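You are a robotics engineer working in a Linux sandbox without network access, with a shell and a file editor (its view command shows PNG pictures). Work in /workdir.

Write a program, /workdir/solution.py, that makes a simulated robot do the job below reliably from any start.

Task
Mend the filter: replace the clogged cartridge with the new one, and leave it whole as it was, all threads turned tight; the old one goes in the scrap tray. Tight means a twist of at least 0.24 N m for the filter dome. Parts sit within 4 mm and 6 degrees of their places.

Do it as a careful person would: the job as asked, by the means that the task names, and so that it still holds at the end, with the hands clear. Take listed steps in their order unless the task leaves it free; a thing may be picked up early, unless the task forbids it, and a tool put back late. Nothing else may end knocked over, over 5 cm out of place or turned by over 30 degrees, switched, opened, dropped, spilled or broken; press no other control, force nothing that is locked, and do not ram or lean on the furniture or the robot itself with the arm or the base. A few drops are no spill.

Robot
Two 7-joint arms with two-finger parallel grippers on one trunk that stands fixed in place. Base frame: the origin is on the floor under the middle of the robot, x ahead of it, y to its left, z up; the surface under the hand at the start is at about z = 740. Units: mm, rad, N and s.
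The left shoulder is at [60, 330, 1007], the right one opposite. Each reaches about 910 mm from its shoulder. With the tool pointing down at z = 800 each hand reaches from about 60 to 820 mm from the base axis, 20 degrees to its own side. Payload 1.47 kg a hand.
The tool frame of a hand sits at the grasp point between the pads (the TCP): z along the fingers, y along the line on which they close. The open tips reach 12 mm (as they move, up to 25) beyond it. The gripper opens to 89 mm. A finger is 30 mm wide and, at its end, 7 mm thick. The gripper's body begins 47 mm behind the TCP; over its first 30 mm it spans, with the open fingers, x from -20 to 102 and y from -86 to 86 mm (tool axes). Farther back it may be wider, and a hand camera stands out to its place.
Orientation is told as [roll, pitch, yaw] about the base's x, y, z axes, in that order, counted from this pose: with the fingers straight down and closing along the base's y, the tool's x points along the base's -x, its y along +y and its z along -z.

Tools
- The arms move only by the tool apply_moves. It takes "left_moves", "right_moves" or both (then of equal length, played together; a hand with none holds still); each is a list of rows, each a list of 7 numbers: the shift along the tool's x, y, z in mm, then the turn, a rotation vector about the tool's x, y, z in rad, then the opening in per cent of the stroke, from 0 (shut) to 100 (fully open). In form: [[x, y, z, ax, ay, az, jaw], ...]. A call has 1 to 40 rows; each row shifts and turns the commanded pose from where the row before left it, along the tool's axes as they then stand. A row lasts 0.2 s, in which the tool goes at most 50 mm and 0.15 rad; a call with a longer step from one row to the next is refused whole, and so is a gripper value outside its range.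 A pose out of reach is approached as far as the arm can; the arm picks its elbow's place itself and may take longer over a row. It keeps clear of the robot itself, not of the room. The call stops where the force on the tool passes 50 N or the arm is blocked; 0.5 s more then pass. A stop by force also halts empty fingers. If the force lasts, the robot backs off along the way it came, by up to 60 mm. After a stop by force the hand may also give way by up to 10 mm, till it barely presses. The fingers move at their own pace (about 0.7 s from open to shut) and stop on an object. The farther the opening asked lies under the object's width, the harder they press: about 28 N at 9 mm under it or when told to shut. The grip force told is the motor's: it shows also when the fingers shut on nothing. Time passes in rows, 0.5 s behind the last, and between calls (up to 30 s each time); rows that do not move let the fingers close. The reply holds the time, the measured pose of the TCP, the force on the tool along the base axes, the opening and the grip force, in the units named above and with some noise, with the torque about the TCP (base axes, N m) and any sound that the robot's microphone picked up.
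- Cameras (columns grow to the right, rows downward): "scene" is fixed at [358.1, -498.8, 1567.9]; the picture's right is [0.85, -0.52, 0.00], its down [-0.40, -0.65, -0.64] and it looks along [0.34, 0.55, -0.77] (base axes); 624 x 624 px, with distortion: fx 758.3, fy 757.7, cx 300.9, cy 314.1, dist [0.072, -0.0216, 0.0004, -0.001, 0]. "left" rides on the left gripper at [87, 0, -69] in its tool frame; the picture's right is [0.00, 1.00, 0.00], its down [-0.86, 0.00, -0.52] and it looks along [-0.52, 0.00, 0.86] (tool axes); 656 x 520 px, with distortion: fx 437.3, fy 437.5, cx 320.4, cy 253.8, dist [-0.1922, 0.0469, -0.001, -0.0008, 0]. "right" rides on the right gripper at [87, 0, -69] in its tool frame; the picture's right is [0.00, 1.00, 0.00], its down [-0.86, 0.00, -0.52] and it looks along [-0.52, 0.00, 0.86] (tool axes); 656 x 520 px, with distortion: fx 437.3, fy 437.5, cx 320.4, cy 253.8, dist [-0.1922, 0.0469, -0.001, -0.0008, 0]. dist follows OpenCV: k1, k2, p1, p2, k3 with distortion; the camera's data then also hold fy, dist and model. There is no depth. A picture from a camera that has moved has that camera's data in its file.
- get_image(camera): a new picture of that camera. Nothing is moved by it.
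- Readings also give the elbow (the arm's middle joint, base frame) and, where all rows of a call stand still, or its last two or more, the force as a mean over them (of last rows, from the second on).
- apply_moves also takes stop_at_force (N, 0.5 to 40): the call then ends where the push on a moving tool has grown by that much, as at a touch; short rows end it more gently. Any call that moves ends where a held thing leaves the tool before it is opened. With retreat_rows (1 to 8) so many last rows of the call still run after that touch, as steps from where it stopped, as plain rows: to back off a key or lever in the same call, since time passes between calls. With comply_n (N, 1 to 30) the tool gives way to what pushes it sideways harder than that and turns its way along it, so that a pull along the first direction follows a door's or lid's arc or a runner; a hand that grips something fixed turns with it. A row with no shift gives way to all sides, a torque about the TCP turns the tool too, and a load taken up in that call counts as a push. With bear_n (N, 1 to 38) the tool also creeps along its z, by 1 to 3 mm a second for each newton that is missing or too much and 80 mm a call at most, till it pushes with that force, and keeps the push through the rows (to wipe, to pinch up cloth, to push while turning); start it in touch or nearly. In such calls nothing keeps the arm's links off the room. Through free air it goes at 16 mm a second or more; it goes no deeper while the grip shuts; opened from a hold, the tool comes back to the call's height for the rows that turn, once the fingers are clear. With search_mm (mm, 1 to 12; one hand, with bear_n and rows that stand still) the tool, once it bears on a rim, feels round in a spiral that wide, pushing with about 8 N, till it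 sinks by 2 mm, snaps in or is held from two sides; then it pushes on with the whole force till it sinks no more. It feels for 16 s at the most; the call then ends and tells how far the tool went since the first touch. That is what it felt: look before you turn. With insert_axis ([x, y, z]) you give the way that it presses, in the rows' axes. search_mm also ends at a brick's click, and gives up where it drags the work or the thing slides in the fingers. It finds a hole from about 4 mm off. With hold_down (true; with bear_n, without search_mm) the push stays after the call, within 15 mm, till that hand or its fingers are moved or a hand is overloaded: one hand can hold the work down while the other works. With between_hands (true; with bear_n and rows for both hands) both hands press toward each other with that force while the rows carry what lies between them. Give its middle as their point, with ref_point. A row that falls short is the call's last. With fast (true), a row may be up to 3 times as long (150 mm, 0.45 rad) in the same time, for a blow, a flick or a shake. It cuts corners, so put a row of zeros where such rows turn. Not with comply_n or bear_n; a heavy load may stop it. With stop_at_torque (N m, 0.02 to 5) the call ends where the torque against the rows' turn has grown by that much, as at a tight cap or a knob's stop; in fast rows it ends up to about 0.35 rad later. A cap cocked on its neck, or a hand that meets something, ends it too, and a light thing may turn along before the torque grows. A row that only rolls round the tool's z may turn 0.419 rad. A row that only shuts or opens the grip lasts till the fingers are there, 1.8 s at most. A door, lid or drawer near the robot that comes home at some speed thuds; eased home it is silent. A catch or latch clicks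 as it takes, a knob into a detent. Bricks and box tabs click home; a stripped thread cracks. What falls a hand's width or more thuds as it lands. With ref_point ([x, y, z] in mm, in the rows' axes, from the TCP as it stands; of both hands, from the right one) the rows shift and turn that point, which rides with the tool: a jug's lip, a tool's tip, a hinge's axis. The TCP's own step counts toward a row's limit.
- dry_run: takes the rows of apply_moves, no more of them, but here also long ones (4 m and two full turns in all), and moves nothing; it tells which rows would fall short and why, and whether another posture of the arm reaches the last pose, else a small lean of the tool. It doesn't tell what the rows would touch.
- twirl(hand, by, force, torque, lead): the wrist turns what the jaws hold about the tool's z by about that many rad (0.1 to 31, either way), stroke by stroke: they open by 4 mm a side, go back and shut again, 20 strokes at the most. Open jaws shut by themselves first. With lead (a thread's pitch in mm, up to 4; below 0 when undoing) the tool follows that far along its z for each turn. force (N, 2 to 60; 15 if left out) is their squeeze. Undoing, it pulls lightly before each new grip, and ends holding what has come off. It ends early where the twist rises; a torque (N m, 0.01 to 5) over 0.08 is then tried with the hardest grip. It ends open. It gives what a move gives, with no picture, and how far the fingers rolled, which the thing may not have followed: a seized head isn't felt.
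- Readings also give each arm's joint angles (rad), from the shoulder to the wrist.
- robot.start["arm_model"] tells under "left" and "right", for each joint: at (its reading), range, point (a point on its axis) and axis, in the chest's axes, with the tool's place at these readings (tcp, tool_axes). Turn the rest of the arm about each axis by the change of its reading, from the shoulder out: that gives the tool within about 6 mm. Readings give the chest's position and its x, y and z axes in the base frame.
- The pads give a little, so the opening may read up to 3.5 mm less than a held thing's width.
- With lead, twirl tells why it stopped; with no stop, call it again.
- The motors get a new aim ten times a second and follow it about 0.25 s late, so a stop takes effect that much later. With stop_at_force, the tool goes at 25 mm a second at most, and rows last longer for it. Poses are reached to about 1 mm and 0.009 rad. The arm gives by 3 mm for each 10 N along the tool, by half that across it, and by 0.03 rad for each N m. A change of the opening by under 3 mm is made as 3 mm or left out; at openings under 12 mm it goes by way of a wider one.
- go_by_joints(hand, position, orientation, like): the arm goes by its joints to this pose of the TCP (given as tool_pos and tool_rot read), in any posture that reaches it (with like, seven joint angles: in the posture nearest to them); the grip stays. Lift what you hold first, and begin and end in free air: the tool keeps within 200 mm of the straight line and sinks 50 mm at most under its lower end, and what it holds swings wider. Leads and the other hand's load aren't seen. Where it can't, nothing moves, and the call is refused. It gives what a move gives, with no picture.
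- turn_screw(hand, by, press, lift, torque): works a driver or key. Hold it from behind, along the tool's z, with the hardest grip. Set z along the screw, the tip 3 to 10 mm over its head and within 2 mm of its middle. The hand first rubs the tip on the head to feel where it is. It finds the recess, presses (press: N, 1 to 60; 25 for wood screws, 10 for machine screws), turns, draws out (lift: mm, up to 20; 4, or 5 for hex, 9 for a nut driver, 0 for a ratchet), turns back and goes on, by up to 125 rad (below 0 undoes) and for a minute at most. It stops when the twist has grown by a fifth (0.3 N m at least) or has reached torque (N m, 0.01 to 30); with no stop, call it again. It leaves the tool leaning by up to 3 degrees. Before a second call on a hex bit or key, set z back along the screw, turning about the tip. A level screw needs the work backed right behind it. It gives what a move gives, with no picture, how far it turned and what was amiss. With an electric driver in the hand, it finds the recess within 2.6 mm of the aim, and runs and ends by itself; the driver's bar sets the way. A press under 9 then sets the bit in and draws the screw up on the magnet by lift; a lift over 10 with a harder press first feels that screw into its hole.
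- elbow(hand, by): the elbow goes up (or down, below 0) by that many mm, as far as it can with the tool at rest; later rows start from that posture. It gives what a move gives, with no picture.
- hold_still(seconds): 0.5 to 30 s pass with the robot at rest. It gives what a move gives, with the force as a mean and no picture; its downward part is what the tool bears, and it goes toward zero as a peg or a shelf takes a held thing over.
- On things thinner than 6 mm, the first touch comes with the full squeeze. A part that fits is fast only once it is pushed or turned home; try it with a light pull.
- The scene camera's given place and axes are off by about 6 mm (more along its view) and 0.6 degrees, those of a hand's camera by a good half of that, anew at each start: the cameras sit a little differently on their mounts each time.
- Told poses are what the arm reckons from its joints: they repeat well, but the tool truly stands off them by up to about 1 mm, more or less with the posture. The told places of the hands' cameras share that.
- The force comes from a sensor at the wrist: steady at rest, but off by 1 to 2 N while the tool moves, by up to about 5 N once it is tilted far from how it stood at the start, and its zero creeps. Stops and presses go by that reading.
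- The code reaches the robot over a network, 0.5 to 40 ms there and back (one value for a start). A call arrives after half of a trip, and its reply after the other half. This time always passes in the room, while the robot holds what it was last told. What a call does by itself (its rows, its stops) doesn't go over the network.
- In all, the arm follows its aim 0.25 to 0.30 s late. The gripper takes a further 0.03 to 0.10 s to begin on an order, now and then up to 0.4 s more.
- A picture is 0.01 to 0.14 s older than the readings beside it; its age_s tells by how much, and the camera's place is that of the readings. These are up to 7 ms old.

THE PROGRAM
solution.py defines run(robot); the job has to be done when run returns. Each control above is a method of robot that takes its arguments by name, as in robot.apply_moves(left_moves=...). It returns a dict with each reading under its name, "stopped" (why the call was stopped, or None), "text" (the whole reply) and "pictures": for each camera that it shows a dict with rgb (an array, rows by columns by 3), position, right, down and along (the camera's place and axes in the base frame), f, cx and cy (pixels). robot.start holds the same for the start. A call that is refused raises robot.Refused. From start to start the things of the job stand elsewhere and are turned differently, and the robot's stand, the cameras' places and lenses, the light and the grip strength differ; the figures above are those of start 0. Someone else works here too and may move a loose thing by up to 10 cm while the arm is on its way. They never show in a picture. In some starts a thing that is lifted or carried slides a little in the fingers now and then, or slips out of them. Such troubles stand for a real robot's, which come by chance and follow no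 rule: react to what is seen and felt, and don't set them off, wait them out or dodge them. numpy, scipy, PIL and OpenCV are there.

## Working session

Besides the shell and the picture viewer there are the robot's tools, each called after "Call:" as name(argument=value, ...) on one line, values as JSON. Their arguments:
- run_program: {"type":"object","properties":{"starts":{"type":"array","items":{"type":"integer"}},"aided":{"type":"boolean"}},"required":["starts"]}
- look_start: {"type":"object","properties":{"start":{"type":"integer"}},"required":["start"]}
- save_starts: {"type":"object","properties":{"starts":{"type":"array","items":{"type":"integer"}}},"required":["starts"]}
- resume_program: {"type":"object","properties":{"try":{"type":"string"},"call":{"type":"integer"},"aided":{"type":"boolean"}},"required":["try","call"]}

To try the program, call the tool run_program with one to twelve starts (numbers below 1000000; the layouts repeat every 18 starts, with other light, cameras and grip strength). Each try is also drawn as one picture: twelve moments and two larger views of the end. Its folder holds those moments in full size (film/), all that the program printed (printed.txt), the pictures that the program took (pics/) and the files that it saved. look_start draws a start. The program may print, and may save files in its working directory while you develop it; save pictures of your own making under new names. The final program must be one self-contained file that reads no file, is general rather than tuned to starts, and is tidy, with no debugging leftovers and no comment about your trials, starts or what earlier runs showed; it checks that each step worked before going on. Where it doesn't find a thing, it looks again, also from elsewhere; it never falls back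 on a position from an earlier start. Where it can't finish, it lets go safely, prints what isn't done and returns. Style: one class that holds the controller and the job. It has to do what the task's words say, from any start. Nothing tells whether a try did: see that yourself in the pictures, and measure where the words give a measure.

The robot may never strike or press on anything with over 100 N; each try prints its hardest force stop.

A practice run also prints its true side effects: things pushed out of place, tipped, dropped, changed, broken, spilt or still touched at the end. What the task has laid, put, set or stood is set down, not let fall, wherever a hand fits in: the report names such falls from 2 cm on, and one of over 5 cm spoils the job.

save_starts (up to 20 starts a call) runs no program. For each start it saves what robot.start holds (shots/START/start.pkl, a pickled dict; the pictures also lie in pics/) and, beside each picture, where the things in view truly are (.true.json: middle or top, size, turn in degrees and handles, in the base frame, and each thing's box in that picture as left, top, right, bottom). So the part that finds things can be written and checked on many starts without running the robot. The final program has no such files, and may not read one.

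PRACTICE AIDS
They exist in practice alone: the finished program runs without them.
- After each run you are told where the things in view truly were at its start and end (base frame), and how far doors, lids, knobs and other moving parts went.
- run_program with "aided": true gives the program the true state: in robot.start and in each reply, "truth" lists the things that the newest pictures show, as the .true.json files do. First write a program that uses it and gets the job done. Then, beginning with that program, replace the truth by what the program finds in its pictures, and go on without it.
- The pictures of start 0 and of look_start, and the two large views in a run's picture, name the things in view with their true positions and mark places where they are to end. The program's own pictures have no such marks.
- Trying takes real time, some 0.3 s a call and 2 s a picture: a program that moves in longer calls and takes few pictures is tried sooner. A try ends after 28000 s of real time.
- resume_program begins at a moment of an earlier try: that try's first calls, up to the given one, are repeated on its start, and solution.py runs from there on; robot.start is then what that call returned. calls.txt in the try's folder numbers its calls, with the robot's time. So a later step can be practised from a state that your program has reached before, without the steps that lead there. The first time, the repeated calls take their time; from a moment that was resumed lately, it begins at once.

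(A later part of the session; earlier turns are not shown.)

```bash
cd /workdir && ls -la . dev runs && cat dev/v0.py
```

```text
.:
total 48
drwxr-xr-x  8 agent agent 4096 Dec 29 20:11 .
drwxr-xr-x 22 root  root  4096 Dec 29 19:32 ..
drwxr-xr-x  2 agent agent 4096 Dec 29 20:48 dev
drwxr-xr-x  2 agent agent 4096 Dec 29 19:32 pics
drwxr-xr-x 28 agent agent 4096 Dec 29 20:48 runs
drwxr-xr-x 20 agent agent 4096 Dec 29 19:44 shots
-rw-r--r--  1 agent agent 9940 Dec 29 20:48 solution.py
drwxr-xr-x  3 agent agent 4096 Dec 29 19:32 start0
drwxr-xr-x  2 agent agent 4096 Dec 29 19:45 v

dev:
total 72
drwxr-xr-x 2 agent agent  4096 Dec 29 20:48 .
drwxr-xr-x 8 agent agent  4096 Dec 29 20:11 ..
-rw-r--r-- 1 agent agent  2886 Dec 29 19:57 base.py
-rw-r--r-- 1 agent agent   749 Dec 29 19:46 e1.py
-rw-r--r-- 1 agent agent  1050 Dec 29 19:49 e2.py
-rw-r--r-- 1 agent agent   687 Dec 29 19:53 e3.py
-rw-r--r-- 1 agent agent  1364 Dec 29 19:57 e4.py
-rw-r--r-- 1 agent agent  1308 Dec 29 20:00 e5.py
-rw-r--r-- 1 agent agent   807 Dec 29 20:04 e6.py
-rw-r--r-- 1 agent agent  1560 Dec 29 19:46 kin.py
-rw-r--r-- 1 agent agent   591 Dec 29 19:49 mont.py
-rw-r--r-- 1 agent agent  1288 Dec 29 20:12 top.py
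-rw-r--r-- 1 agent agent 10697 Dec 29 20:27 v0.py
-rw-r--r-- 1 agent agent  9940 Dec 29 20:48 v0drop.py

runs:
total 112
drwxr-xr-x 28 agent agent 4096 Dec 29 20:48 .
drwxr-xr-x  8 agent agent 4096 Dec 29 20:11 ..
drwxr-xr-x  4 agent agent 4096 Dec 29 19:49 002_start0
drwxr-xr-x  4 agent agent 4096 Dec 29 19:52 003_start0
drwxr-xr-x  4 agent agent 4096 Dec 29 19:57 004_start0
drwxr-xr-x  4 agent agent 4096 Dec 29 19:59 005_start0
drwxr-xr-x  4 agent agent 4096 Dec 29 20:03 006_start0
drwxr-xr-x  4 agent agent 4096 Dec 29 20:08 007_start0
drwxr-xr-x  4 agent agent 4096 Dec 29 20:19 008_start1
drwxr-xr-x  4 agent agent 4096 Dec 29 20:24 008_start9
drwxr-xr-x  4 agent agent 4096 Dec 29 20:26 009_start9
drwxr-xr-x  4 agent agent 4096 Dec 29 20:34 010_start11
drwxr-xr-x  4 agent agent 4096 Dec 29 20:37 010_start13
drwxr-xr-x  4 agent agent 4096 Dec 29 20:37 010_start15
drwxr-xr-x  4 agent agent 4096 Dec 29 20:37 010_start17
drwxr-xr-x  4 agent agent 4096 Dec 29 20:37 010_start2
drwxr-xr-x  4 agent agent 4096 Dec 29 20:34 010_start4
drwxr-xr-x  4 agent agent 4096 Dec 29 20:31 010_start5
drwxr-xr-x  4 agent agent 4096 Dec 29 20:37 010_start7
drwxr-xr-x  4 agent agent 4096 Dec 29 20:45 011_start11
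drwxr-xr-x  4 agent agent 4096 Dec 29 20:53 012_start21
drwxr-xr-x  4 agent agent 4096 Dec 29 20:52 012_start24
drwxr-xr-x  4 agent agent 4096 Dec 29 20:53 012_start26
drwxr-xr-x  4 agent agent 4096 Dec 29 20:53 012_start28
drwxr-xr-x  4 agent agent 4096 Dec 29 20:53 012_start30
drwxr-xr-x  4 agent agent 4096 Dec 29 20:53 012_start32
drwxr-xr-x  4 agent agent 4096 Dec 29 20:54 012_start34
drwxr-xr-x  4 agent agent 4096 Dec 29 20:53 012_start37
import numpy as np, cv2, pickle
from scipy.spatial.transform import Rotation as Rot
R0=np.diag([-1.,1,-1])
def frame(rpy): return Rot.from_euler('xyz',rpy).as_matrix()@R0
SH={'left':np.array([60,330,1007.]),'right':np.array([60,-330,1007.])}
SG={'left':1,'right':-1}
class Stop(Exception): pass
class J:
    def __init__(s,robot):
        s.r=robot; s.truth={}; s.log=[]; s.take(robot.start); s.jaw={'left':100,'right':100}
        s.aim={h:s.meas(h) for h in SH}
    def take(s,rep):
        if 'left_tool_pos' in rep: s.last=rep
        s.seen=set()
        for t in rep.get('truth',[]) or []: s.truth[t['name']]=t; s.seen.add(t['name'])
        return rep
    def bearing(s,h,p): return np.arctan2(p[1]-SH[h][1],p[0]-SH[h][0])
    def meas(s,h):
        p=np.array(s.last[h+'_tool_pos'],float); r=np.array(s.last[h+'_tool_rot'],float)
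        g=s.bearing(h,p)+SG[h]*(s.last[h+'_joint angles'][6]+3.05)
        r[2]+=2*np.pi*np.round((g-r[2])/2/np.pi)
        return np.r_[p,r]
    def show(s,h,tag):
        l=s.last
        print(tag,l['t'],'aim',s.aim[h].round(2).tolist(),'err',(s.meas(h)-s.aim[h]).round(3).tolist(),'F',l[h+'_wrist_force'],'gap',l[h+'_finger_gap'],'q',np.round(l[h+'_joint angles'],1)[[3,6]].tolist(),'el',np.round(l[h+'_elbow']).tolist(),(l['stopped'] or '')[:90],[x for x in l['text'].split('\n') if not x.startswith(('left','right','chest','t:','stopped'))])
    def move(s,h,p=None,r=None,step=30,jaw=None,tag='',**kw):
        a=s.aim[h]; b=a.copy()
        if p is not None: b[:3]=p
        if r is not None: b[3:]=r
        if jaw is not None: s.jaw[h]=min(100,jaw/.888)
        d=b-a; n=int(max(1,np.ceil(np.linalg.norm(d[:3])/step),np.ceil(np.linalg.norm(d[3:])/.14)))
        rows=[]
        for i in range(n):
            A=frame(a[3:]+d[3:]*i/n);Bm=frame(a[3:]+d[3:]*(i+1)/n)
            rows.append([float(v) for v in [*(A.T@d[:3]/n),*Rot.from_matrix(A.T@Bm).as_rotvec(),s.jaw[h]]])
        if not kw: rows+=[[0,0,0,0,0,0,s.jaw[h]]]*2
        s.aim[h]=b
        for i in range(0,len(rows),40):
            s.take(s.r.apply_moves(**{h+'_moves':rows[i:i+40]},**kw))
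            if s.last['stopped']:
                k=np.dot(s.meas(h)[:3]-a[:3],d[:3])/max(d[:3]@d[:3],1e-9)
                s.aim[h]=a+k*d; break
        if np.linalg.norm(s.meas(h)[:3]-s.aim[h][:3])>5: print('!!! SHORT',s.last['text'].split('\n')[-1][:200],[x for x in s.last['text'].split('\n') if 'row' in x]); s.show(h,tag); s.aim[h]=s.meas(h); raise Stop('short')
        s.show(h,tag); return s.last['stopped']
    def trim(s,h):
        for k in range(3):
            want=s.aim[h].copy(); e=s.meas(h)-want
            if np.hypot(*e[:2])<.5 and np.abs(e[3:5]).max()<.004: break
            s.aim[h]=want+.8*e; s.move(h,want[:3],want[3:],tag=' trim')
    def pic(s,c,tag):
        rep=s.take(s.r.get_image(camera=c)); p=dict(rep['pictures'][c])
        s.log.append(dict(tag=tag,cam=c,pic=p,pose={h:s.meas(h) for h in SH},gap={h:s.last[h+'_finger_gap'] for h in SH},truth={k:s.truth[k] for k in s.seen}))
        print('PIC',tag,c,[(k.split()[0 if 'cartridge' in k[3:] else -1],s.truth[k]['centre'],s.truth[k].get('tilt')) for k in sorted(s.seen) if any(w in k for w in('dome','cage','stopper','cartridge','water','tray'))])
    def T(s,n):
        t=s.truth[n]; return np.array(t.get('centre',t.get('top')),float)
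    def ori(s,h,p,lean=0): return np.array([0,-lean,s.bearing(h,p)+SG[h]*.5])
    def grasp(s,h,name,below,gap,r,tag,off=0,hover=50):
        t=s.truth[name]; c=s.T(name); top=t['foot_top_z'][1]
        zt=frame(r)[:,2]
        s.move(h,np.r_[c[:2],max(top+hover,s.aim[h][2])],r,jaw=88.8,tag='to '+tag)
        s.move(h,np.r_[c[:2],top+hover]); s.pic(h,tag+'_hover')
        if np.linalg.norm(s.T(name)-c)>8: print('!!! MOVED',name); return s.grasp(h,name,below,gap,r,tag,off,hover)
        if s.truth[name]['tilt']>10: raise Stop('tipped '+name)
        c=s.T(name)
        p=np.r_[c[:2],top-below]-off*zt
        s.move(h,p,jaw=gap,step=10,stop_at_force=8,tag='down'); s.trim(h); s.pic(h,tag+'_pre')
        if np.linalg.norm(s.T(name)-c)>8: print('!!! MOVED late',name); s.move(h,np.r_[c[:2],top+hover]); return s.grasp(h,name,below,gap,r,tag,off,hover)
        s.move(h,jaw=0,tag='shut')
        return s.aim[h][:3]-np.r_[c[:2],t['foot_top_z'][0]]
    def held(s,h,name,tag):
        s.pic(h,tag)
        if s.last[h+'_finger_gap']<15: s.pic('scene','lost'); s.move(h,s.aim[h][:3]+[-30,0,20],jaw=88); s.pic(h,'lost'); raise Stop('lost '+name)
    def lift(s,h,name,o,z,tag):
        s.move(h,np.r_[s.aim[h][:2],z+o[2]],step=15,tag='lift'); s.held(h,name,tag+'_lift')
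    def park(s,h,name,o,xy,tag,z=740):
        s.move(h,np.r_[xy+o[:2],s.aim[h][2]],tag='carry'); s.held(h,name,tag+'_carry')
        s.move(h,np.r_[xy+o[:2],z+25+o[2]],step=20,tag='lower'); s.held(h,name,tag+'_low')
        s.move(h,np.r_[xy+o[:2],z-8+o[2]],step=2,stop_at_force=3,tag='touch')
        s.move(h,jaw=88.8); s.move(h,s.aim[h][:3]+[0,0,65]); s.pic(h,tag+'_parked')
    def insert(s,h,name,o,entry,seat,tag,r):
        c=s.axis
        s.move(h,np.r_[c+o[:2]+[-25,65],s.aim[h][2]],r,tag='side'); s.move(h,np.r_[s.aim[h][:2],entry+15+o[2]]); s.held(h,name,tag+'_side')
        if s.truth[name]['tilt']>3: raise Stop('tilted in hand')
        s.move(h,np.r_[c+o[:2],entry+15+o[2]],tag='over'); s.trim(h); s.held(h,name,tag+'_over')
        e=s.T(name)[:2]-c; print('off',e)
        base=s.aim[h][:2]-.7*e
        for d in [(0,0),(1.5,0),(-1.5,0),(0,1.5),(0,-1.5)]:
            s.move(h,np.r_[base+d,entry+4+o[2]]); s.trim(h)
            s.move(h,np.r_[base+d,seat-8+o[2]],step=4,stop_at_force=3,tag='insert')
            if s.aim[h][2]-o[2]<seat+3: break
            print('!!! CAUGHT',name,s.aim[h][2]-o[2])
        else: raise Stop('insert')
        s.pic(h,tag+'_seated')
        s.move(h,jaw=s.last[h+'_finger_gap']+20); s.move(h,s.aim[h][:3]+[0,0,55],jaw=88.8); s.pic(h,tag+'_in')
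    def spot(s,near,taken,h='both'):
        best=None
        for x in range(360,620,10):
            for y in range(-200,420,10):
                p=np.array([x,y],float)
                if any(np.linalg.norm(p-q)<r for q,r in taken): continue
                if np.linalg.norm(p-SH['left'][:2])>600 or (h=='both' and np.linalg.norm(p-SH['right'][:2])>620): continue
                c=np.linalg.norm(p-near)
                if best is None or c<best[0]: best=(c,p)
        taken.append((best[1],125)); return best[1]
    def leanpose(s,h,foot,o,R0_,lean):
        b=s.bearing(h,foot); L=Rot.from_rotvec(lean*np.array([np.sin(b),-np.cos(b),0])).as_matrix()
        r=Rot.from_matrix(L@frame(R0_)@R0).as_euler('xyz'); r[2]+=2*np.pi*np.round((R0_[2]-r[2])/2/np.pi)
        return foot+L@o,r
    def job(s):
        h='left'; D,C,O,N='filter dome','cartridge cage','clogged cartridge','new cartridge'
        c=s.T(D)[:2]; b=s.bearing(h,c); u=np.array([np.cos(b),np.sin(b)])
        rest=np.array([470,min(s.aim['right'][1],c[1]-340),1030]); s.move('right',rest,s.ori('right',rest)-[0,0,.3],tag='rest')
        s.move(h,np.r_[c-120*u,1030],[0,0,b+.4]); s.pic(h,'survey')
        c=s.T(D)[:2]
        for k,(back,z,pitch,yaw) in enumerate([(20,950,0,.5),(20,955,0,1.6),(20,955,0,2.7),(50,975,-.3,.5)]):
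            s.move(h,np.r_[c-back*u,z],[0,pitch,b+yaw],tag='cal'); s.pic(h,'cal%d'%k)
        c=s.T(D)[:2]
        lean=max(0,(np.linalg.norm(c-SH[h][:2])-640)/400)
        r=s.ori(h,c)
        s.grasp(h,D,-5,60,r,'dome',hover=35)
        for k in range(3):
            s.take(s.r.twirl(hand=h,by=-25.,force=20,torque=.8,lead=-4)); s.aim[h]=s.meas(h); s.show(h,'twirl')
            if s.last['stopped']: break
        s.pic(h,'dome_off'); s.axis=c=s.T(D)[:2]
        o=np.array([0,0,s.aim[h][2]-s.truth[D]['foot_top_z'][0]]); r2=np.array([0,0,s.aim[h][5]]); c=s.aim[h][:2].copy()
        s.move(h,*s.leanpose(h,np.r_[c,800],o,r2,0),step=8); s.move(h,*s.leanpose(h,np.r_[c,890],o,r2,lean),step=12,tag='lift'); s.held(h,D,'dome_lift')
        taken=[(s.T('water filter')[:2],175),(s.T(N)[:2],150),(s.T('scrap')[:2],170),(np.array([650,580.]),230)]
        relay=np.linalg.norm(c-SH['right'][:2])>670
        pO=s.spot(c+[-100,-100],taken) if relay else None
        pC=s.spot(c+[-100,70],taken,'left'); pD=s.spot(c+[-100,170],taken,'left'); print('spots',pO,pC,pD)
        s.move(h,np.r_[pD,890+o[2]],r2+[0,0,s.bearing(h,pD)-b]); s.park(h,D,o,pD,'dome')
        s.move(h,np.r_[s.aim[h][:2],965])
        o=s.grasp(h,C,5,72,r,'cage'); s.lift(h,C,o,888,'cage'); s.park(h,C,o,pC,'cage')
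        s.move(h,np.r_[s.aim[h][:2],940])
        if relay:
            o=s.grasp(h,O,2,64,r,'old'); s.lift(h,O,o,888,'old'); s.park(h,O,o,pO,'old')
            s.move(h,np.r_[s.aim[h][:2],940])
        s.move(h,np.r_[s.T(N)[0]-100,max(s.T(N)[1],s.T(O)[1]+330),970],s.ori(h,s.T(N)))
        h='right'; rr=s.ori(h,s.T(O))-[0,0,.2]
        s.move(h,np.r_[s.T('scrap')[:2]-[90,0],980],s.ori(h,s.T('scrap'))); s.pic(h,'tray')
        o=s.grasp(h,O,2,80,rr,'old2'); s.lift(h,O,o,800 if relay else 890,'old2'); s.move(h,r=s.ori(h,s.T('scrap'))); s.park(h,O,o,s.T('scrap')[:2],'old2',744)
        s.move(h,np.r_[s.aim[h][:2],1000]); s.move('right',rest,s.ori('right',rest)-[0,0,.3],tag='rest')
        h='left'; s.axis=c=s.T(C)[:2]*0+s.axis
        s.move(h,np.r_[c,950],r); s.move(h,np.r_[c,900]); s.pic(h,'socket'); s.move(h,np.r_[c,940])
        o=s.grasp(h,N,2,64,s.ori(h,s.T(N)),'new'); s.lift(h,N,o,815,'new'); s.insert(h,N,o,795,764,'new',r); s.axis=c=s.T(N)[:2]
        s.move(h,np.r_[s.aim[h][:2],950])
        o=s.grasp(h,C,5,72,r,'cage2'); s.lift(h,C,o,888,'cage2'); s.insert(h,C,o,864,766,'cage2',r)
        s.move(h,np.r_[s.aim[h][:2],950])
        o=s.grasp(h,D,-5,60,r,'dome3',hover=35); s.lift(h,D,o,892,'dome3')
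        s.move(h,*s.leanpose(h,np.r_[c+[-25,65],892],o,r,lean)); s.held(h,D,'dome3_side')
        s.move(h,*s.leanpose(h,np.r_[c,892],o,r,lean)); s.held(h,D,'dome3_over')
        s.move(h,*s.leanpose(h,np.r_[c,795],o,r,0),step=8); s.trim(h); s.held(h,D,'dome3_low')
        s.move(h,np.r_[c,765]+o,step=3,stop_at_force=3,tag='insert'); s.pic(h,'dome3_seated')
        s.take(s.r.twirl(hand=h,by=22.,force=20,torque=.3,lead=4)); s.aim[h]=s.meas(h); s.show(h,'twirl')
        s.move(h,jaw=0)
        s.take(s.r.apply_moves(left_moves=[[0,0,0,0,0,.02,0]]*3+[[0,0,0,0,0,0,0]]*2)); print('TORQUE',s.last['left_ft_torque'])
        s.move(h,jaw=88); s.move(h,s.aim[h][:3]+[0,0,45]); s.pic(h,'end'); s.move(h,np.r_[c-150*u,1040])
def run(robot):
    j=J(robot)
    try: j.job(); print('RESULT done')
    except Stop as e: print('RESULT stop',e)
    finally:
        for l in j.log: l['pic']['rgb']=cv2.imencode('.png',l['pic']['rgb'])[1]
        pickle.dump(j.log,open('log.pkl','wb'))
        print(' '*3000)
```

```bash
cd /workdir && cat dev/top.py dev/kin.py dev/mont.py && cat shots/0/pics/000_scene.true.json | head -120
```

```text
import pickle,cv2,numpy as np
def proj(p,P):
    d=P-p['position']; x=d@p['right']; y=d@p['down']; z=d@p['along']
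    x=x/z;y=y/z;r=x*x+y*y;k1,k2,p1,p2,k3=p['dist']
    g=1+r*(k1+r*(k2+r*k3))
    return np.stack([p['f']*(x*g+2*p1*x*y+p2*(r+2*x*x))+p['cx'],p['fy']*(y*g+p1*(r+2*y*y)+2*p2*x*y)+p['cy']],-1),(z>0)&(r<1.6)
xs=np.arange(1000,150,-3.);ys=np.arange(750,-650,-3.)
X,Y=np.meshgrid(xs,ys,indexing='ij');P=np.stack([X,Y,0*X+740],-1)
out=[]
for i in [0,1,3,5,9,11,12,13,15,17,4,7]:
    s=pickle.load(open(f'shots/{i}/start.pkl','rb')); M=np.zeros(X.shape+(3,),np.uint8)
    for c in ['scene','right','left']:
        p=s['pictures'][c];uv,ok=proj(p,P);h,w=p['rgb'].shape[:2]
        ok&=(uv[...,0]>0)&(uv[...,0]<w-1)&(uv[...,1]>0)&(uv[...,1]<(h-1 if c=='scene' else 325))
        im=cv2.remap(p['rgb'],uv[...,0].astype('f4'),uv[...,1].astype('f4'),cv2.INTER_LINEAR)
        M[ok]=im[ok][:,::-1]
    for x in range(200,1000,100): cv2.line(M,(0,(1000-x)//3),(20,(1000-x)//3),(0,255,255)); cv2.putText(M,str(x),(20,(1000-x)//3+4),0,.35,(0,255,255))
    for y in range(-600,700,200): cv2.putText(M,str(y),((750-y)//3-8,280),0,.35,(0,255,255))
    cv2.putText(M,str(i),(430,20),0,.6,(0,255,0));out.append(M)
cv2.imwrite('v/a.png',np.vstack([np.hstack(out[3*r:3*r+3]) for r in range(4)]))
import numpy as np, pickle
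from scipy.spatial.transform import Rotation as Rot
from scipy.optimize import least_squares
R0=np.diag([-1.,1,-1])
def rot(yaw=0,pitch=0,roll=0): return Rot.from_euler('xyz',[roll,pitch,yaw]).as_matrix()@R0
class Arm:
    def __init__(s,start,h):
        m=start['arm_model'][h]
        s.at=np.array(m['at']); s.rng=np.array(m['range']); s.pt=np.array(m['point'])+start['chest position']; s.ax=np.array(m['axis'],float)
        s.ax/=np.linalg.norm(s.ax,axis=1)[:,None]
        s.tcp=np.array(m['tcp'])+start['chest position']; s.R=np.array(m['tool_axes']).T
    def fk(s,q):
        R=np.eye(3); t=np.zeros(3)
        Rs=Rot.from_rotvec(s.ax*(q-s.at)[:,None]).as_matrix()
        for i in range(7):
            t=t+R@(s.pt[i]-Rs[i]@s.pt[i]); R=R@Rs[i]
        return R@s.tcp+t, R@s.R
    def ik(s,p,R,q0):
        def f(q):
            a,b=s.fk(q)
            return np.r_[a-p,300*Rot.from_matrix(b@R.T).as_rotvec(),0.05*(q-q0)]
        r=least_squares(f,np.clip(q0,s.rng[:,0]+1e-3,s.rng[:,1]-1e-3),bounds=s.rng.T)
        return r.x,np.linalg.norm(r.fun[:6])
if __name__=='__main__':
    st=pickle.load(open('shots/0/start.pkl','rb'))
    a=Arm(st,'left')
    for pitch in [0,-0.2,-0.4]:
      for z in [780,860,905,960,1030,1060]:
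        lo,hi=500,900
        for _ in range(9):
            m=(lo+hi)/2
            q,e=a.ik(np.array([60+m*np.cos(-.4),330+m*np.sin(-.4),z]),rot(-.4+0.,pitch),np.array([.4,-1.2,0,.8,0,1.2,-2.9]))
            if e<.5: lo=m;qq=q
            else: hi=m
        print(pitch,z,round(lo),qq.round(2))
import sys,cv2,numpy as np
# mont.py out cols scale files...
out,cols,sc=sys.argv[1],int(sys.argv[2]),float(sys.argv[3])
ims=[]
for f in sys.argv[4:]:
    im=cv2.imread(f); im=cv2.resize(im,None,fx=sc,fy=sc,interpolation=cv2.INTER_AREA if sc<1 else cv2.INTER_CUBIC)
    cv2.putText(im,f.split('/')[-1][:-4],(4,14),0,.5,(0,255,255),1); ims.append(im)
H=max(i.shape[0] for i in ims);W=max(i.shape[1] for i in ims)
rows=(len(ims)+cols-1)//cols
M=np.zeros((rows*H,cols*W,3),np.uint8)
for k,i in enumerate(ims): M[k//cols*H:k//cols*H+i.shape[0],k%cols*W:k%cols*W+i.shape[1]]=i
cv2.imwrite(out,M)
{"time_s": 0.0, "things": [{"name": "water filter", "centre": [640.0, 42.0, 810.0], "size": [202.0, 127.0, 141.0], "yaw": -69.0, "tilt": 0, "foot_top_z": [740.0, 881.0], "box": [193, 312, 333, 410]}, {"name": "new cartridge", "centre": [660.0, 252.0, 794.0], "size": [42.0, 40.0, 100.0], "yaw": 88.0, "tilt": 0, "foot_top_z": [744.0, 844.0], "box": [193, 203, 227, 271]}, {"name": "cartridge cage", "centre": [615.0, 82.0, 816.0], "size": [51.0, 51.0, 101.0], "yaw": -69.0, "tilt": 0, "foot_top_z": [766.0, 867.0], "box": [217, 294, 261, 351]}, {"name": "sealing stopper", "centre": [615.0, 82.0, 865.0], "size": [28.0, 28.0, 28.0], "yaw": -69.0, "tilt": 0, "foot_top_z": [851.0, 879.0]}, {"name": "filter dome", "centre": [615.0, 82.0, 841.0], "size": [72.0, 72.0, 153.0], "yaw": -69.0, "tilt": 0, "foot_top_z": [764.0, 917.0], "box": [205, 252, 268, 362]}, {"name": "clogged cartridge", "centre": [615.0, 82.0,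 814.0], "size": [42.0, 40.0, 100.0], "yaw": -69.0, "tilt": 0, "foot_top_z": [764.0, 864.0], "box": [222, 303, 257, 350]}, {"name": "scrap", "top": [621.0, -224.0, 744.0], "size": [144.0, 124.0], "yaw": -87.0}, {"name": "steel dish", "centre": [660.0, 252.0, 745.0], "size": [110.0, 110.0, 10.0], "yaw": -92.0, "tilt": 0, "foot_top_z": [740.0, 750.0], "box": [169, 228, 260, 298]}]}
```

```bash
cd /workdir && cat > dev/data.py <<'E'
import pickle,cv2,numpy as np,glob
def load(run):
    L=pickle.load(open(glob.glob(f'/workdir/runs/{run}')[0]+'/log.pkl','rb'))
    for l in L:
        if l['pic']['rgb'].ndim<3: l['pic']['rgb']=cv2.imdecode(l['pic']['rgb'],1)
    return L
def sheet(ims,labels,cols,sc,out='/workdir/v/a.png'):
    ims=[cv2.resize(np.ascontiguousarray(i[:,:,::-1]),None,fx=sc,fy=sc,interpolation=cv2.INTER_AREA if sc<1 else cv2.INTER_CUBIC) for i in ims]
    H=max(i.shape[0] for i in ims);W=max(i.shape[1] for i in ims);rows=(len(ims)+cols-1)//cols
    M=np.zeros((rows*H,cols*W,3),np.uint8)
    for k,i in enumerate(ims):
        cv2.putText(i,str(labels[k]),(4,14),0,.45,(0,255,255),1)
        M[k//cols*H:k//cols*H+i.shape[0],k%cols*W:k%cols*W+i.shape[1]]=i
    cv2.imwrite(out,M)
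E
cd dev && python3 -c "
from data import *
L=load('010_start2')
print([ (i,l['tag']) for i,l in enumerate(L)])
idx=[0,1,2,4,6,7,8,11,12,13,14,17]
sheet([L[i]['pic']['rgb'] for i in idx],[L[i]['tag'] for i in idx],4,.7)
"
```

```text
[(0, 'survey'), (1, 'cal0'), (2, 'cal1'), (3, 'cal2'), (4, 'cal3'), (5, 'dome_hover'), (6, 'dome_pre'), (7, 'dome_off'), (8, 'dome_lift'), (9, 'dome_carry'), (10, 'dome_low'), (11, 'dome_parked'), (12, 'cage_hover'), (13, 'cage_pre'), (14, 'cage_lift'), (15, 'cage_carry'), (16, 'cage_low'), (17, 'cage_parked'), (18, 'old_hover'), (19, 'old_pre'), (20, 'old_lift'), (21, 'old_carry'), (22, 'old_low'), (23, 'old_parked'), (24, 'tray'), (25, 'old2_hover'), (26, 'old2_pre'), (27, 'old2_lift'), (28, 'old2_carry'), (29, 'old2_low'), (30, 'old2_parked'), (31, 'socket'), (32, 'new_hover'), (33, 'new_pre'), (34, 'new_lift'), (35, 'new_side'), (36, 'new_over'), (37, 'new_seated'), (38, 'new_in'), (39, 'cage2_hover'), (40, 'cage2_pre'), (41, 'cage2_lift'), (42, 'cage2_side'), (43, 'cage2_over'), (44, 'cage2_seated'), (45, 'cage2_in'), (46, 'dome3_hover'), (47, 'dome3_pre'), (48, 'dome3_lift'), (49, 'dome3_side'), (50, 'dome3_over'), (51, 'dome3_low'), (52, 'dome3_seated'), (53, 'end')]
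```

View /workdir/v/a.png

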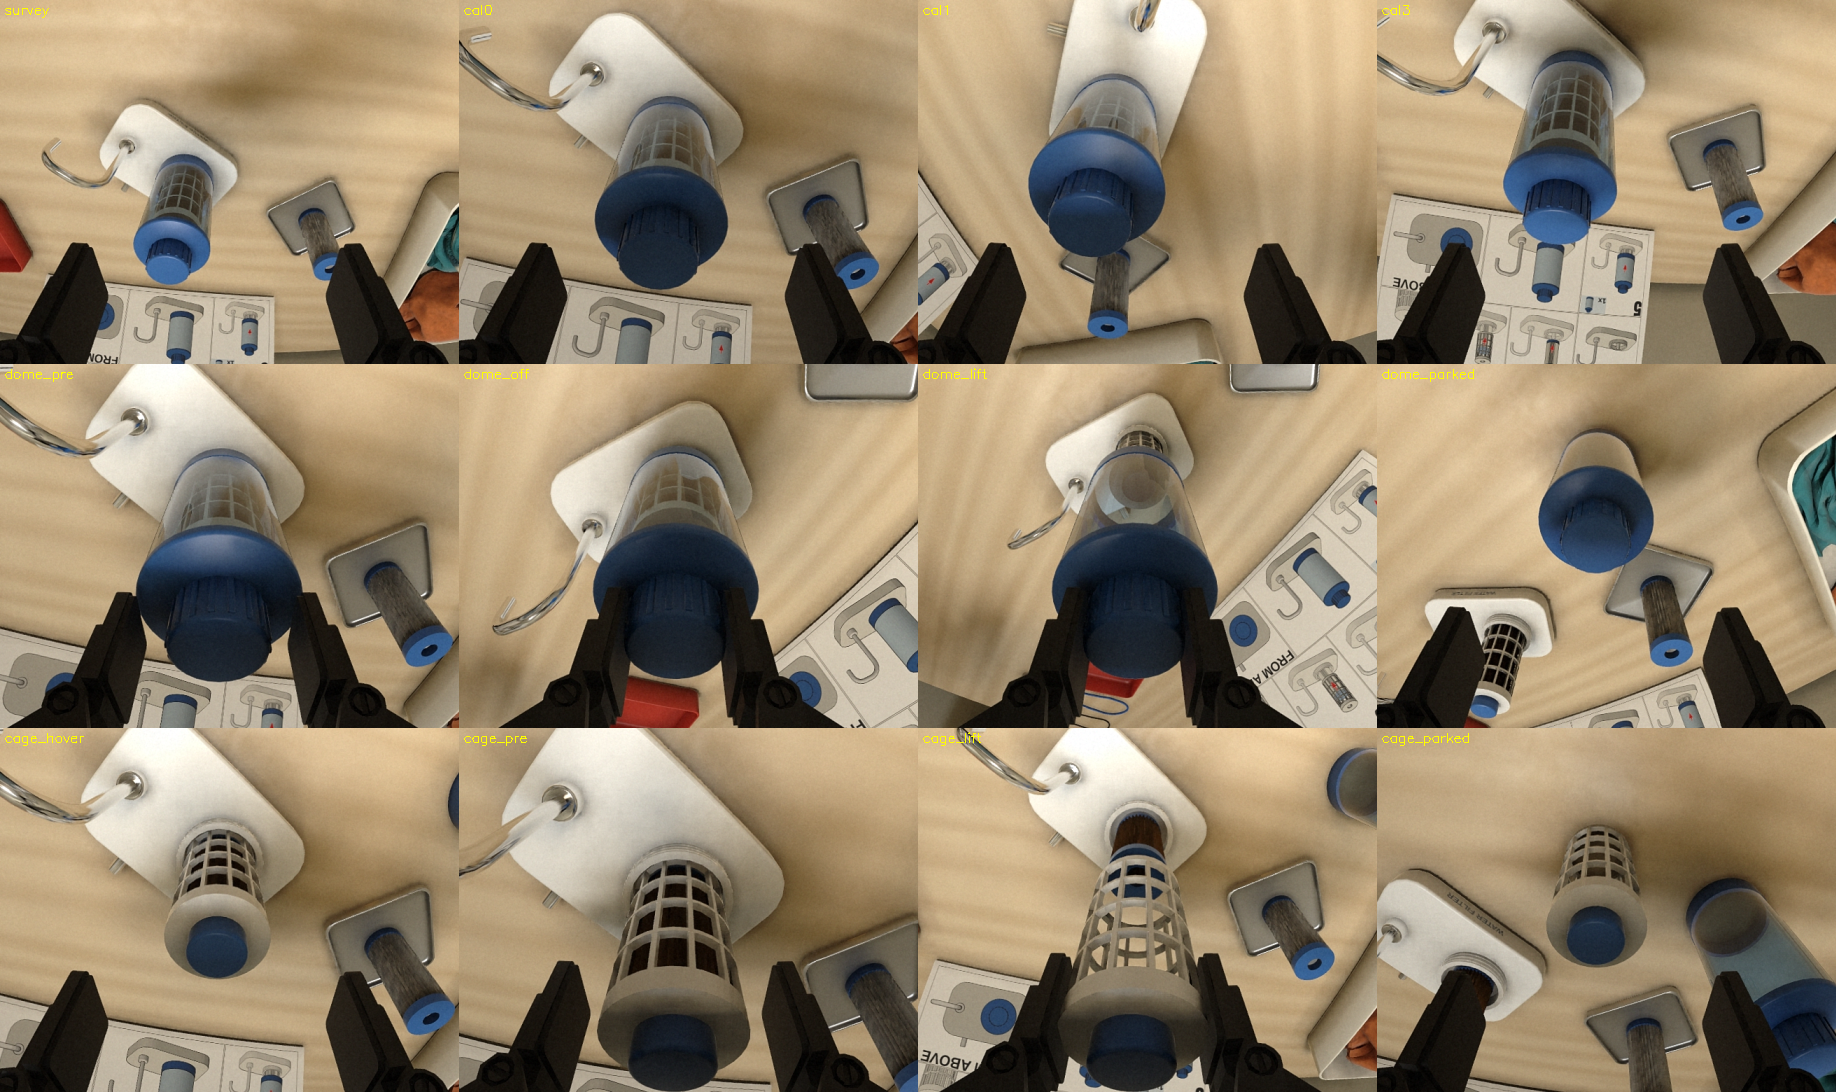

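```bash
cd /workdir/dev && python3 -c "
from data import *
L=load('010_start2')
idx=[18,19,20,24,31,32,35,36,38,43,45,51]
sheet([L[i]['pic']['rgb'] for i in idx],[L[i]['tag'] for i in idx],4,.7)
ims=[];lab=[]
for s in [21,24,26,28,30,32,34,37]:
    L=load(f'012_start{s}')
    print(s,[(i,l['tag'],l['cam']) for i,l in enumerate(L)][-9:])
    T={}
    for l in L: T.update(l['truth'])
    print('   ',[(k,T[k].get('centre'),T[k].get('tilt'),T[k].get('yaw')) for k in T if k.split()[-1] in('dome','cage','stopper','cartridge')])
    l=[l for l in L if l['cam']=='scene'][-1]
    ims.append(l['pic']['rgb']);lab.append(s)
sheet(ims,lab,4,.75,'/workdir/v/b.png')
"
```

```text
21 [(22, 'search', 'scene'), (23, 'close filter dome', 'left'), (24, 'close filter dome', 'left'), (25, 'close clogged cartridge', 'left'), (26, 'close clogged cartridge', 'left'), (27, 'close new cartridge', 'left'), (28, 'close new cartridge', 'left'), (29, 'close water filter', 'left'), (30, 'close water filter', 'left')]
    [('filter dome', [451.0, 267.0, 776.0], 90, -159.0), ('clogged cartridge', [621.0, 150.0, 760.0], 90, -116.0), ('cartridge cage', [778.0, 275.0, 766.0], 90, -145.0), ('new cartridge', [522.0, 363.0, 767.0], 98, -15.0), ('sealing stopper', [697.0, -102.0, 754.0], 94, 91.0)]
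24 [(21, 'close filter dome', 'left'), (22, 'close cartridge cage', 'left'), (23, 'close cartridge cage', 'left'), (24, 'close clogged cartridge', 'left'), (25, 'close clogged cartridge', 'left'), (26, 'close new cartridge', 'left'), (27, 'close new cartridge', 'left'), (28, 'close water filter', 'left'), (29, 'close water filter', 'left')]
    [('new cartridge', [613.0, 245.0, 794.0], 0, 109.0), ('cartridge cage', [417.0, 166.0, 766.0], 90, 31.0), ('filter dome', [307.0, 270.0, 816.0], 180, -90.0), ('clogged cartridge', [512.0, 151.0, 760.0], 90, -25.0), ('sealing stopper', [575.0, 72.0, 988.0], 0, -72.0)]
26 [(22, 'search', 'scene'), (23, 'close filter dome', 'left'), (24, 'close filter dome', 'left'), (25, 'close clogged cartridge', 'left'), (26, 'close clogged cartridge', 'left'), (27, 'close new cartridge', 'left'), (28, 'close new cartridge', 'left'), (29, 'close water filter', 'left'), (30, 'close water filter', 'left')]
    [('filter dome', [523.0, 257.0, 776.0], 90, 73.0), ('clogged cartridge', [624.0, 127.0, 760.0], 90, 158.0), ('new cartridge', [692.0, 379.0, 792.0], 39, 88.0), ('cartridge cage', [342.0, -214.0, 766.0], 90, -115.0), ('sealing stopper', [589.0, -3.0, 988.0], 0, -102.0)]
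28 [(26, 'close cartridge cage', 'left'), (27, 'close clogged cartridge', 'left'), (28, 'close clogged cartridge', 'left'), (29, 'close new cartridge', 'left'), (30, 'close new cartridge', 'left'), (31, 'close sealing stopper', 'left'), (32, 'close sealing stopper', 'left'), (33, 'close water filter', 'left'), (34, 'close water filter', 'left')]
    [('cartridge cage', [396.0, 145.0, 766.0], 90, 71.0), ('new cartridge', [655.0, 249.0, 769.0], 85, 133.0), ('filter dome', [481.0, 128.0, 775.0], 90, 159.0), ('clogged cartridge', [689.0, 182.0, 760.0], 90, 60.0), ('sealing stopper', [280.0, 239.0, 759.0], 125, -92.0)]
30 [(26, 'close cartridge cage', 'left'), (27, 'close clogged cartridge', 'left'), (28, 'close clogged cartridge', 'left'), (29, 'close new cartridge', 'left'), (30, 'close new cartridge', 'left'), (31, 'close sealing stopper', 'left'), (32, 'close sealing stopper', 'left'), (33, 'close water filter', 'left'), (34, 'close water filter', 'left')]
    [('clogged cartridge', [512.0, 158.0, 775.0], 73, -30.0), ('filter dome', [469.0, 291.0, 776.0], 90, -150.0), ('new cartridge', [692.0, 308.0, 767.0], 98, 94.0), ('cartridge cage', [648.0, 194.0, 766.0], 90, -109.0), ('sealing stopper', [734.0, 202.0, 752.0], 63, 18.0)]
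32 [(24, 'close filter dome', 'left'), (25, 'close cartridge cage', 'left'), (26, 'close cartridge cage', 'left'), (27, 'close clogged cartridge', 'left'), (28, 'close clogged cartridge', 'left'), (29, 'close new cartridge', 'left'), (30, 'close new cartridge', 'left'), (31, 'close water filter', 'left'), (32, 'close water filter', 'left')]
    [('filter dome', [627.0, 217.0, 776.0], 90, -102.0), ('cartridge cage', [444.0, 174.0, 766.0], 90, 148.0), ('new cartridge', [551.0, 297.0, 760.0], 90, 73.0), ('clogged cartridge', [530.0, 154.0, 760.0], 90, 163.0), ('sealing stopper', [413.0, -42.0, 754.0], 180, 26.0)]
34 [(26, 'close cartridge cage', 'left'), (27, 'close clogged cartridge', 'left'), (28, 'close clogged cartridge', 'left'), (29, 'close new cartridge', 'left'), (30, 'close new cartridge', 'left'), (31, 'close sealing stopper', 'left'), (32, 'close sealing stopper', 'left'), (33, 'close water filter', 'left'), (34, 'close water filter', 'left')]
    [('new cartridge', [661.0, 385.0, 793.0], 35, 80.0), ('clogged cartridge', [657.0, 72.0, 760.0], 90, 101.0), ('cartridge cage', [515.0, 70.0, 765.0], 90, -89.0), ('filter dome', [633.0, 191.0, 776.0], 90, -131.0), ('sealing stopper', [433.0, 87.0, 754.0], 180, -153.0)]
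37 [(24, 'close cartridge cage', 'left'), (25, 'close clogged cartridge', 'left'), (26, 'close clogged cartridge', 'left'), (27, 'close new cartridge', 'left'), (28, 'close new cartridge', 'left'), (29, 'close sealing stopper', 'left'), (30, 'close sealing stopper', 'left'), (31, 'close water filter', 'left'), (32, 'close water filter', 'left')]
    [('new cartridge', [655.0, 262.0, 790.0], 0, 81.0), ('cartridge cage', [463.0, 21.0, 790.0], 0, -60.0), ('filter dome', [673.0, -23.0, 776.0], 90, -63.0), ('clogged cartridge', [546.0, 140.0, 769.0], 96, 160.0), ('sealing stopper', [462.0, 21.0, 839.0], 0, -56.0)]
```

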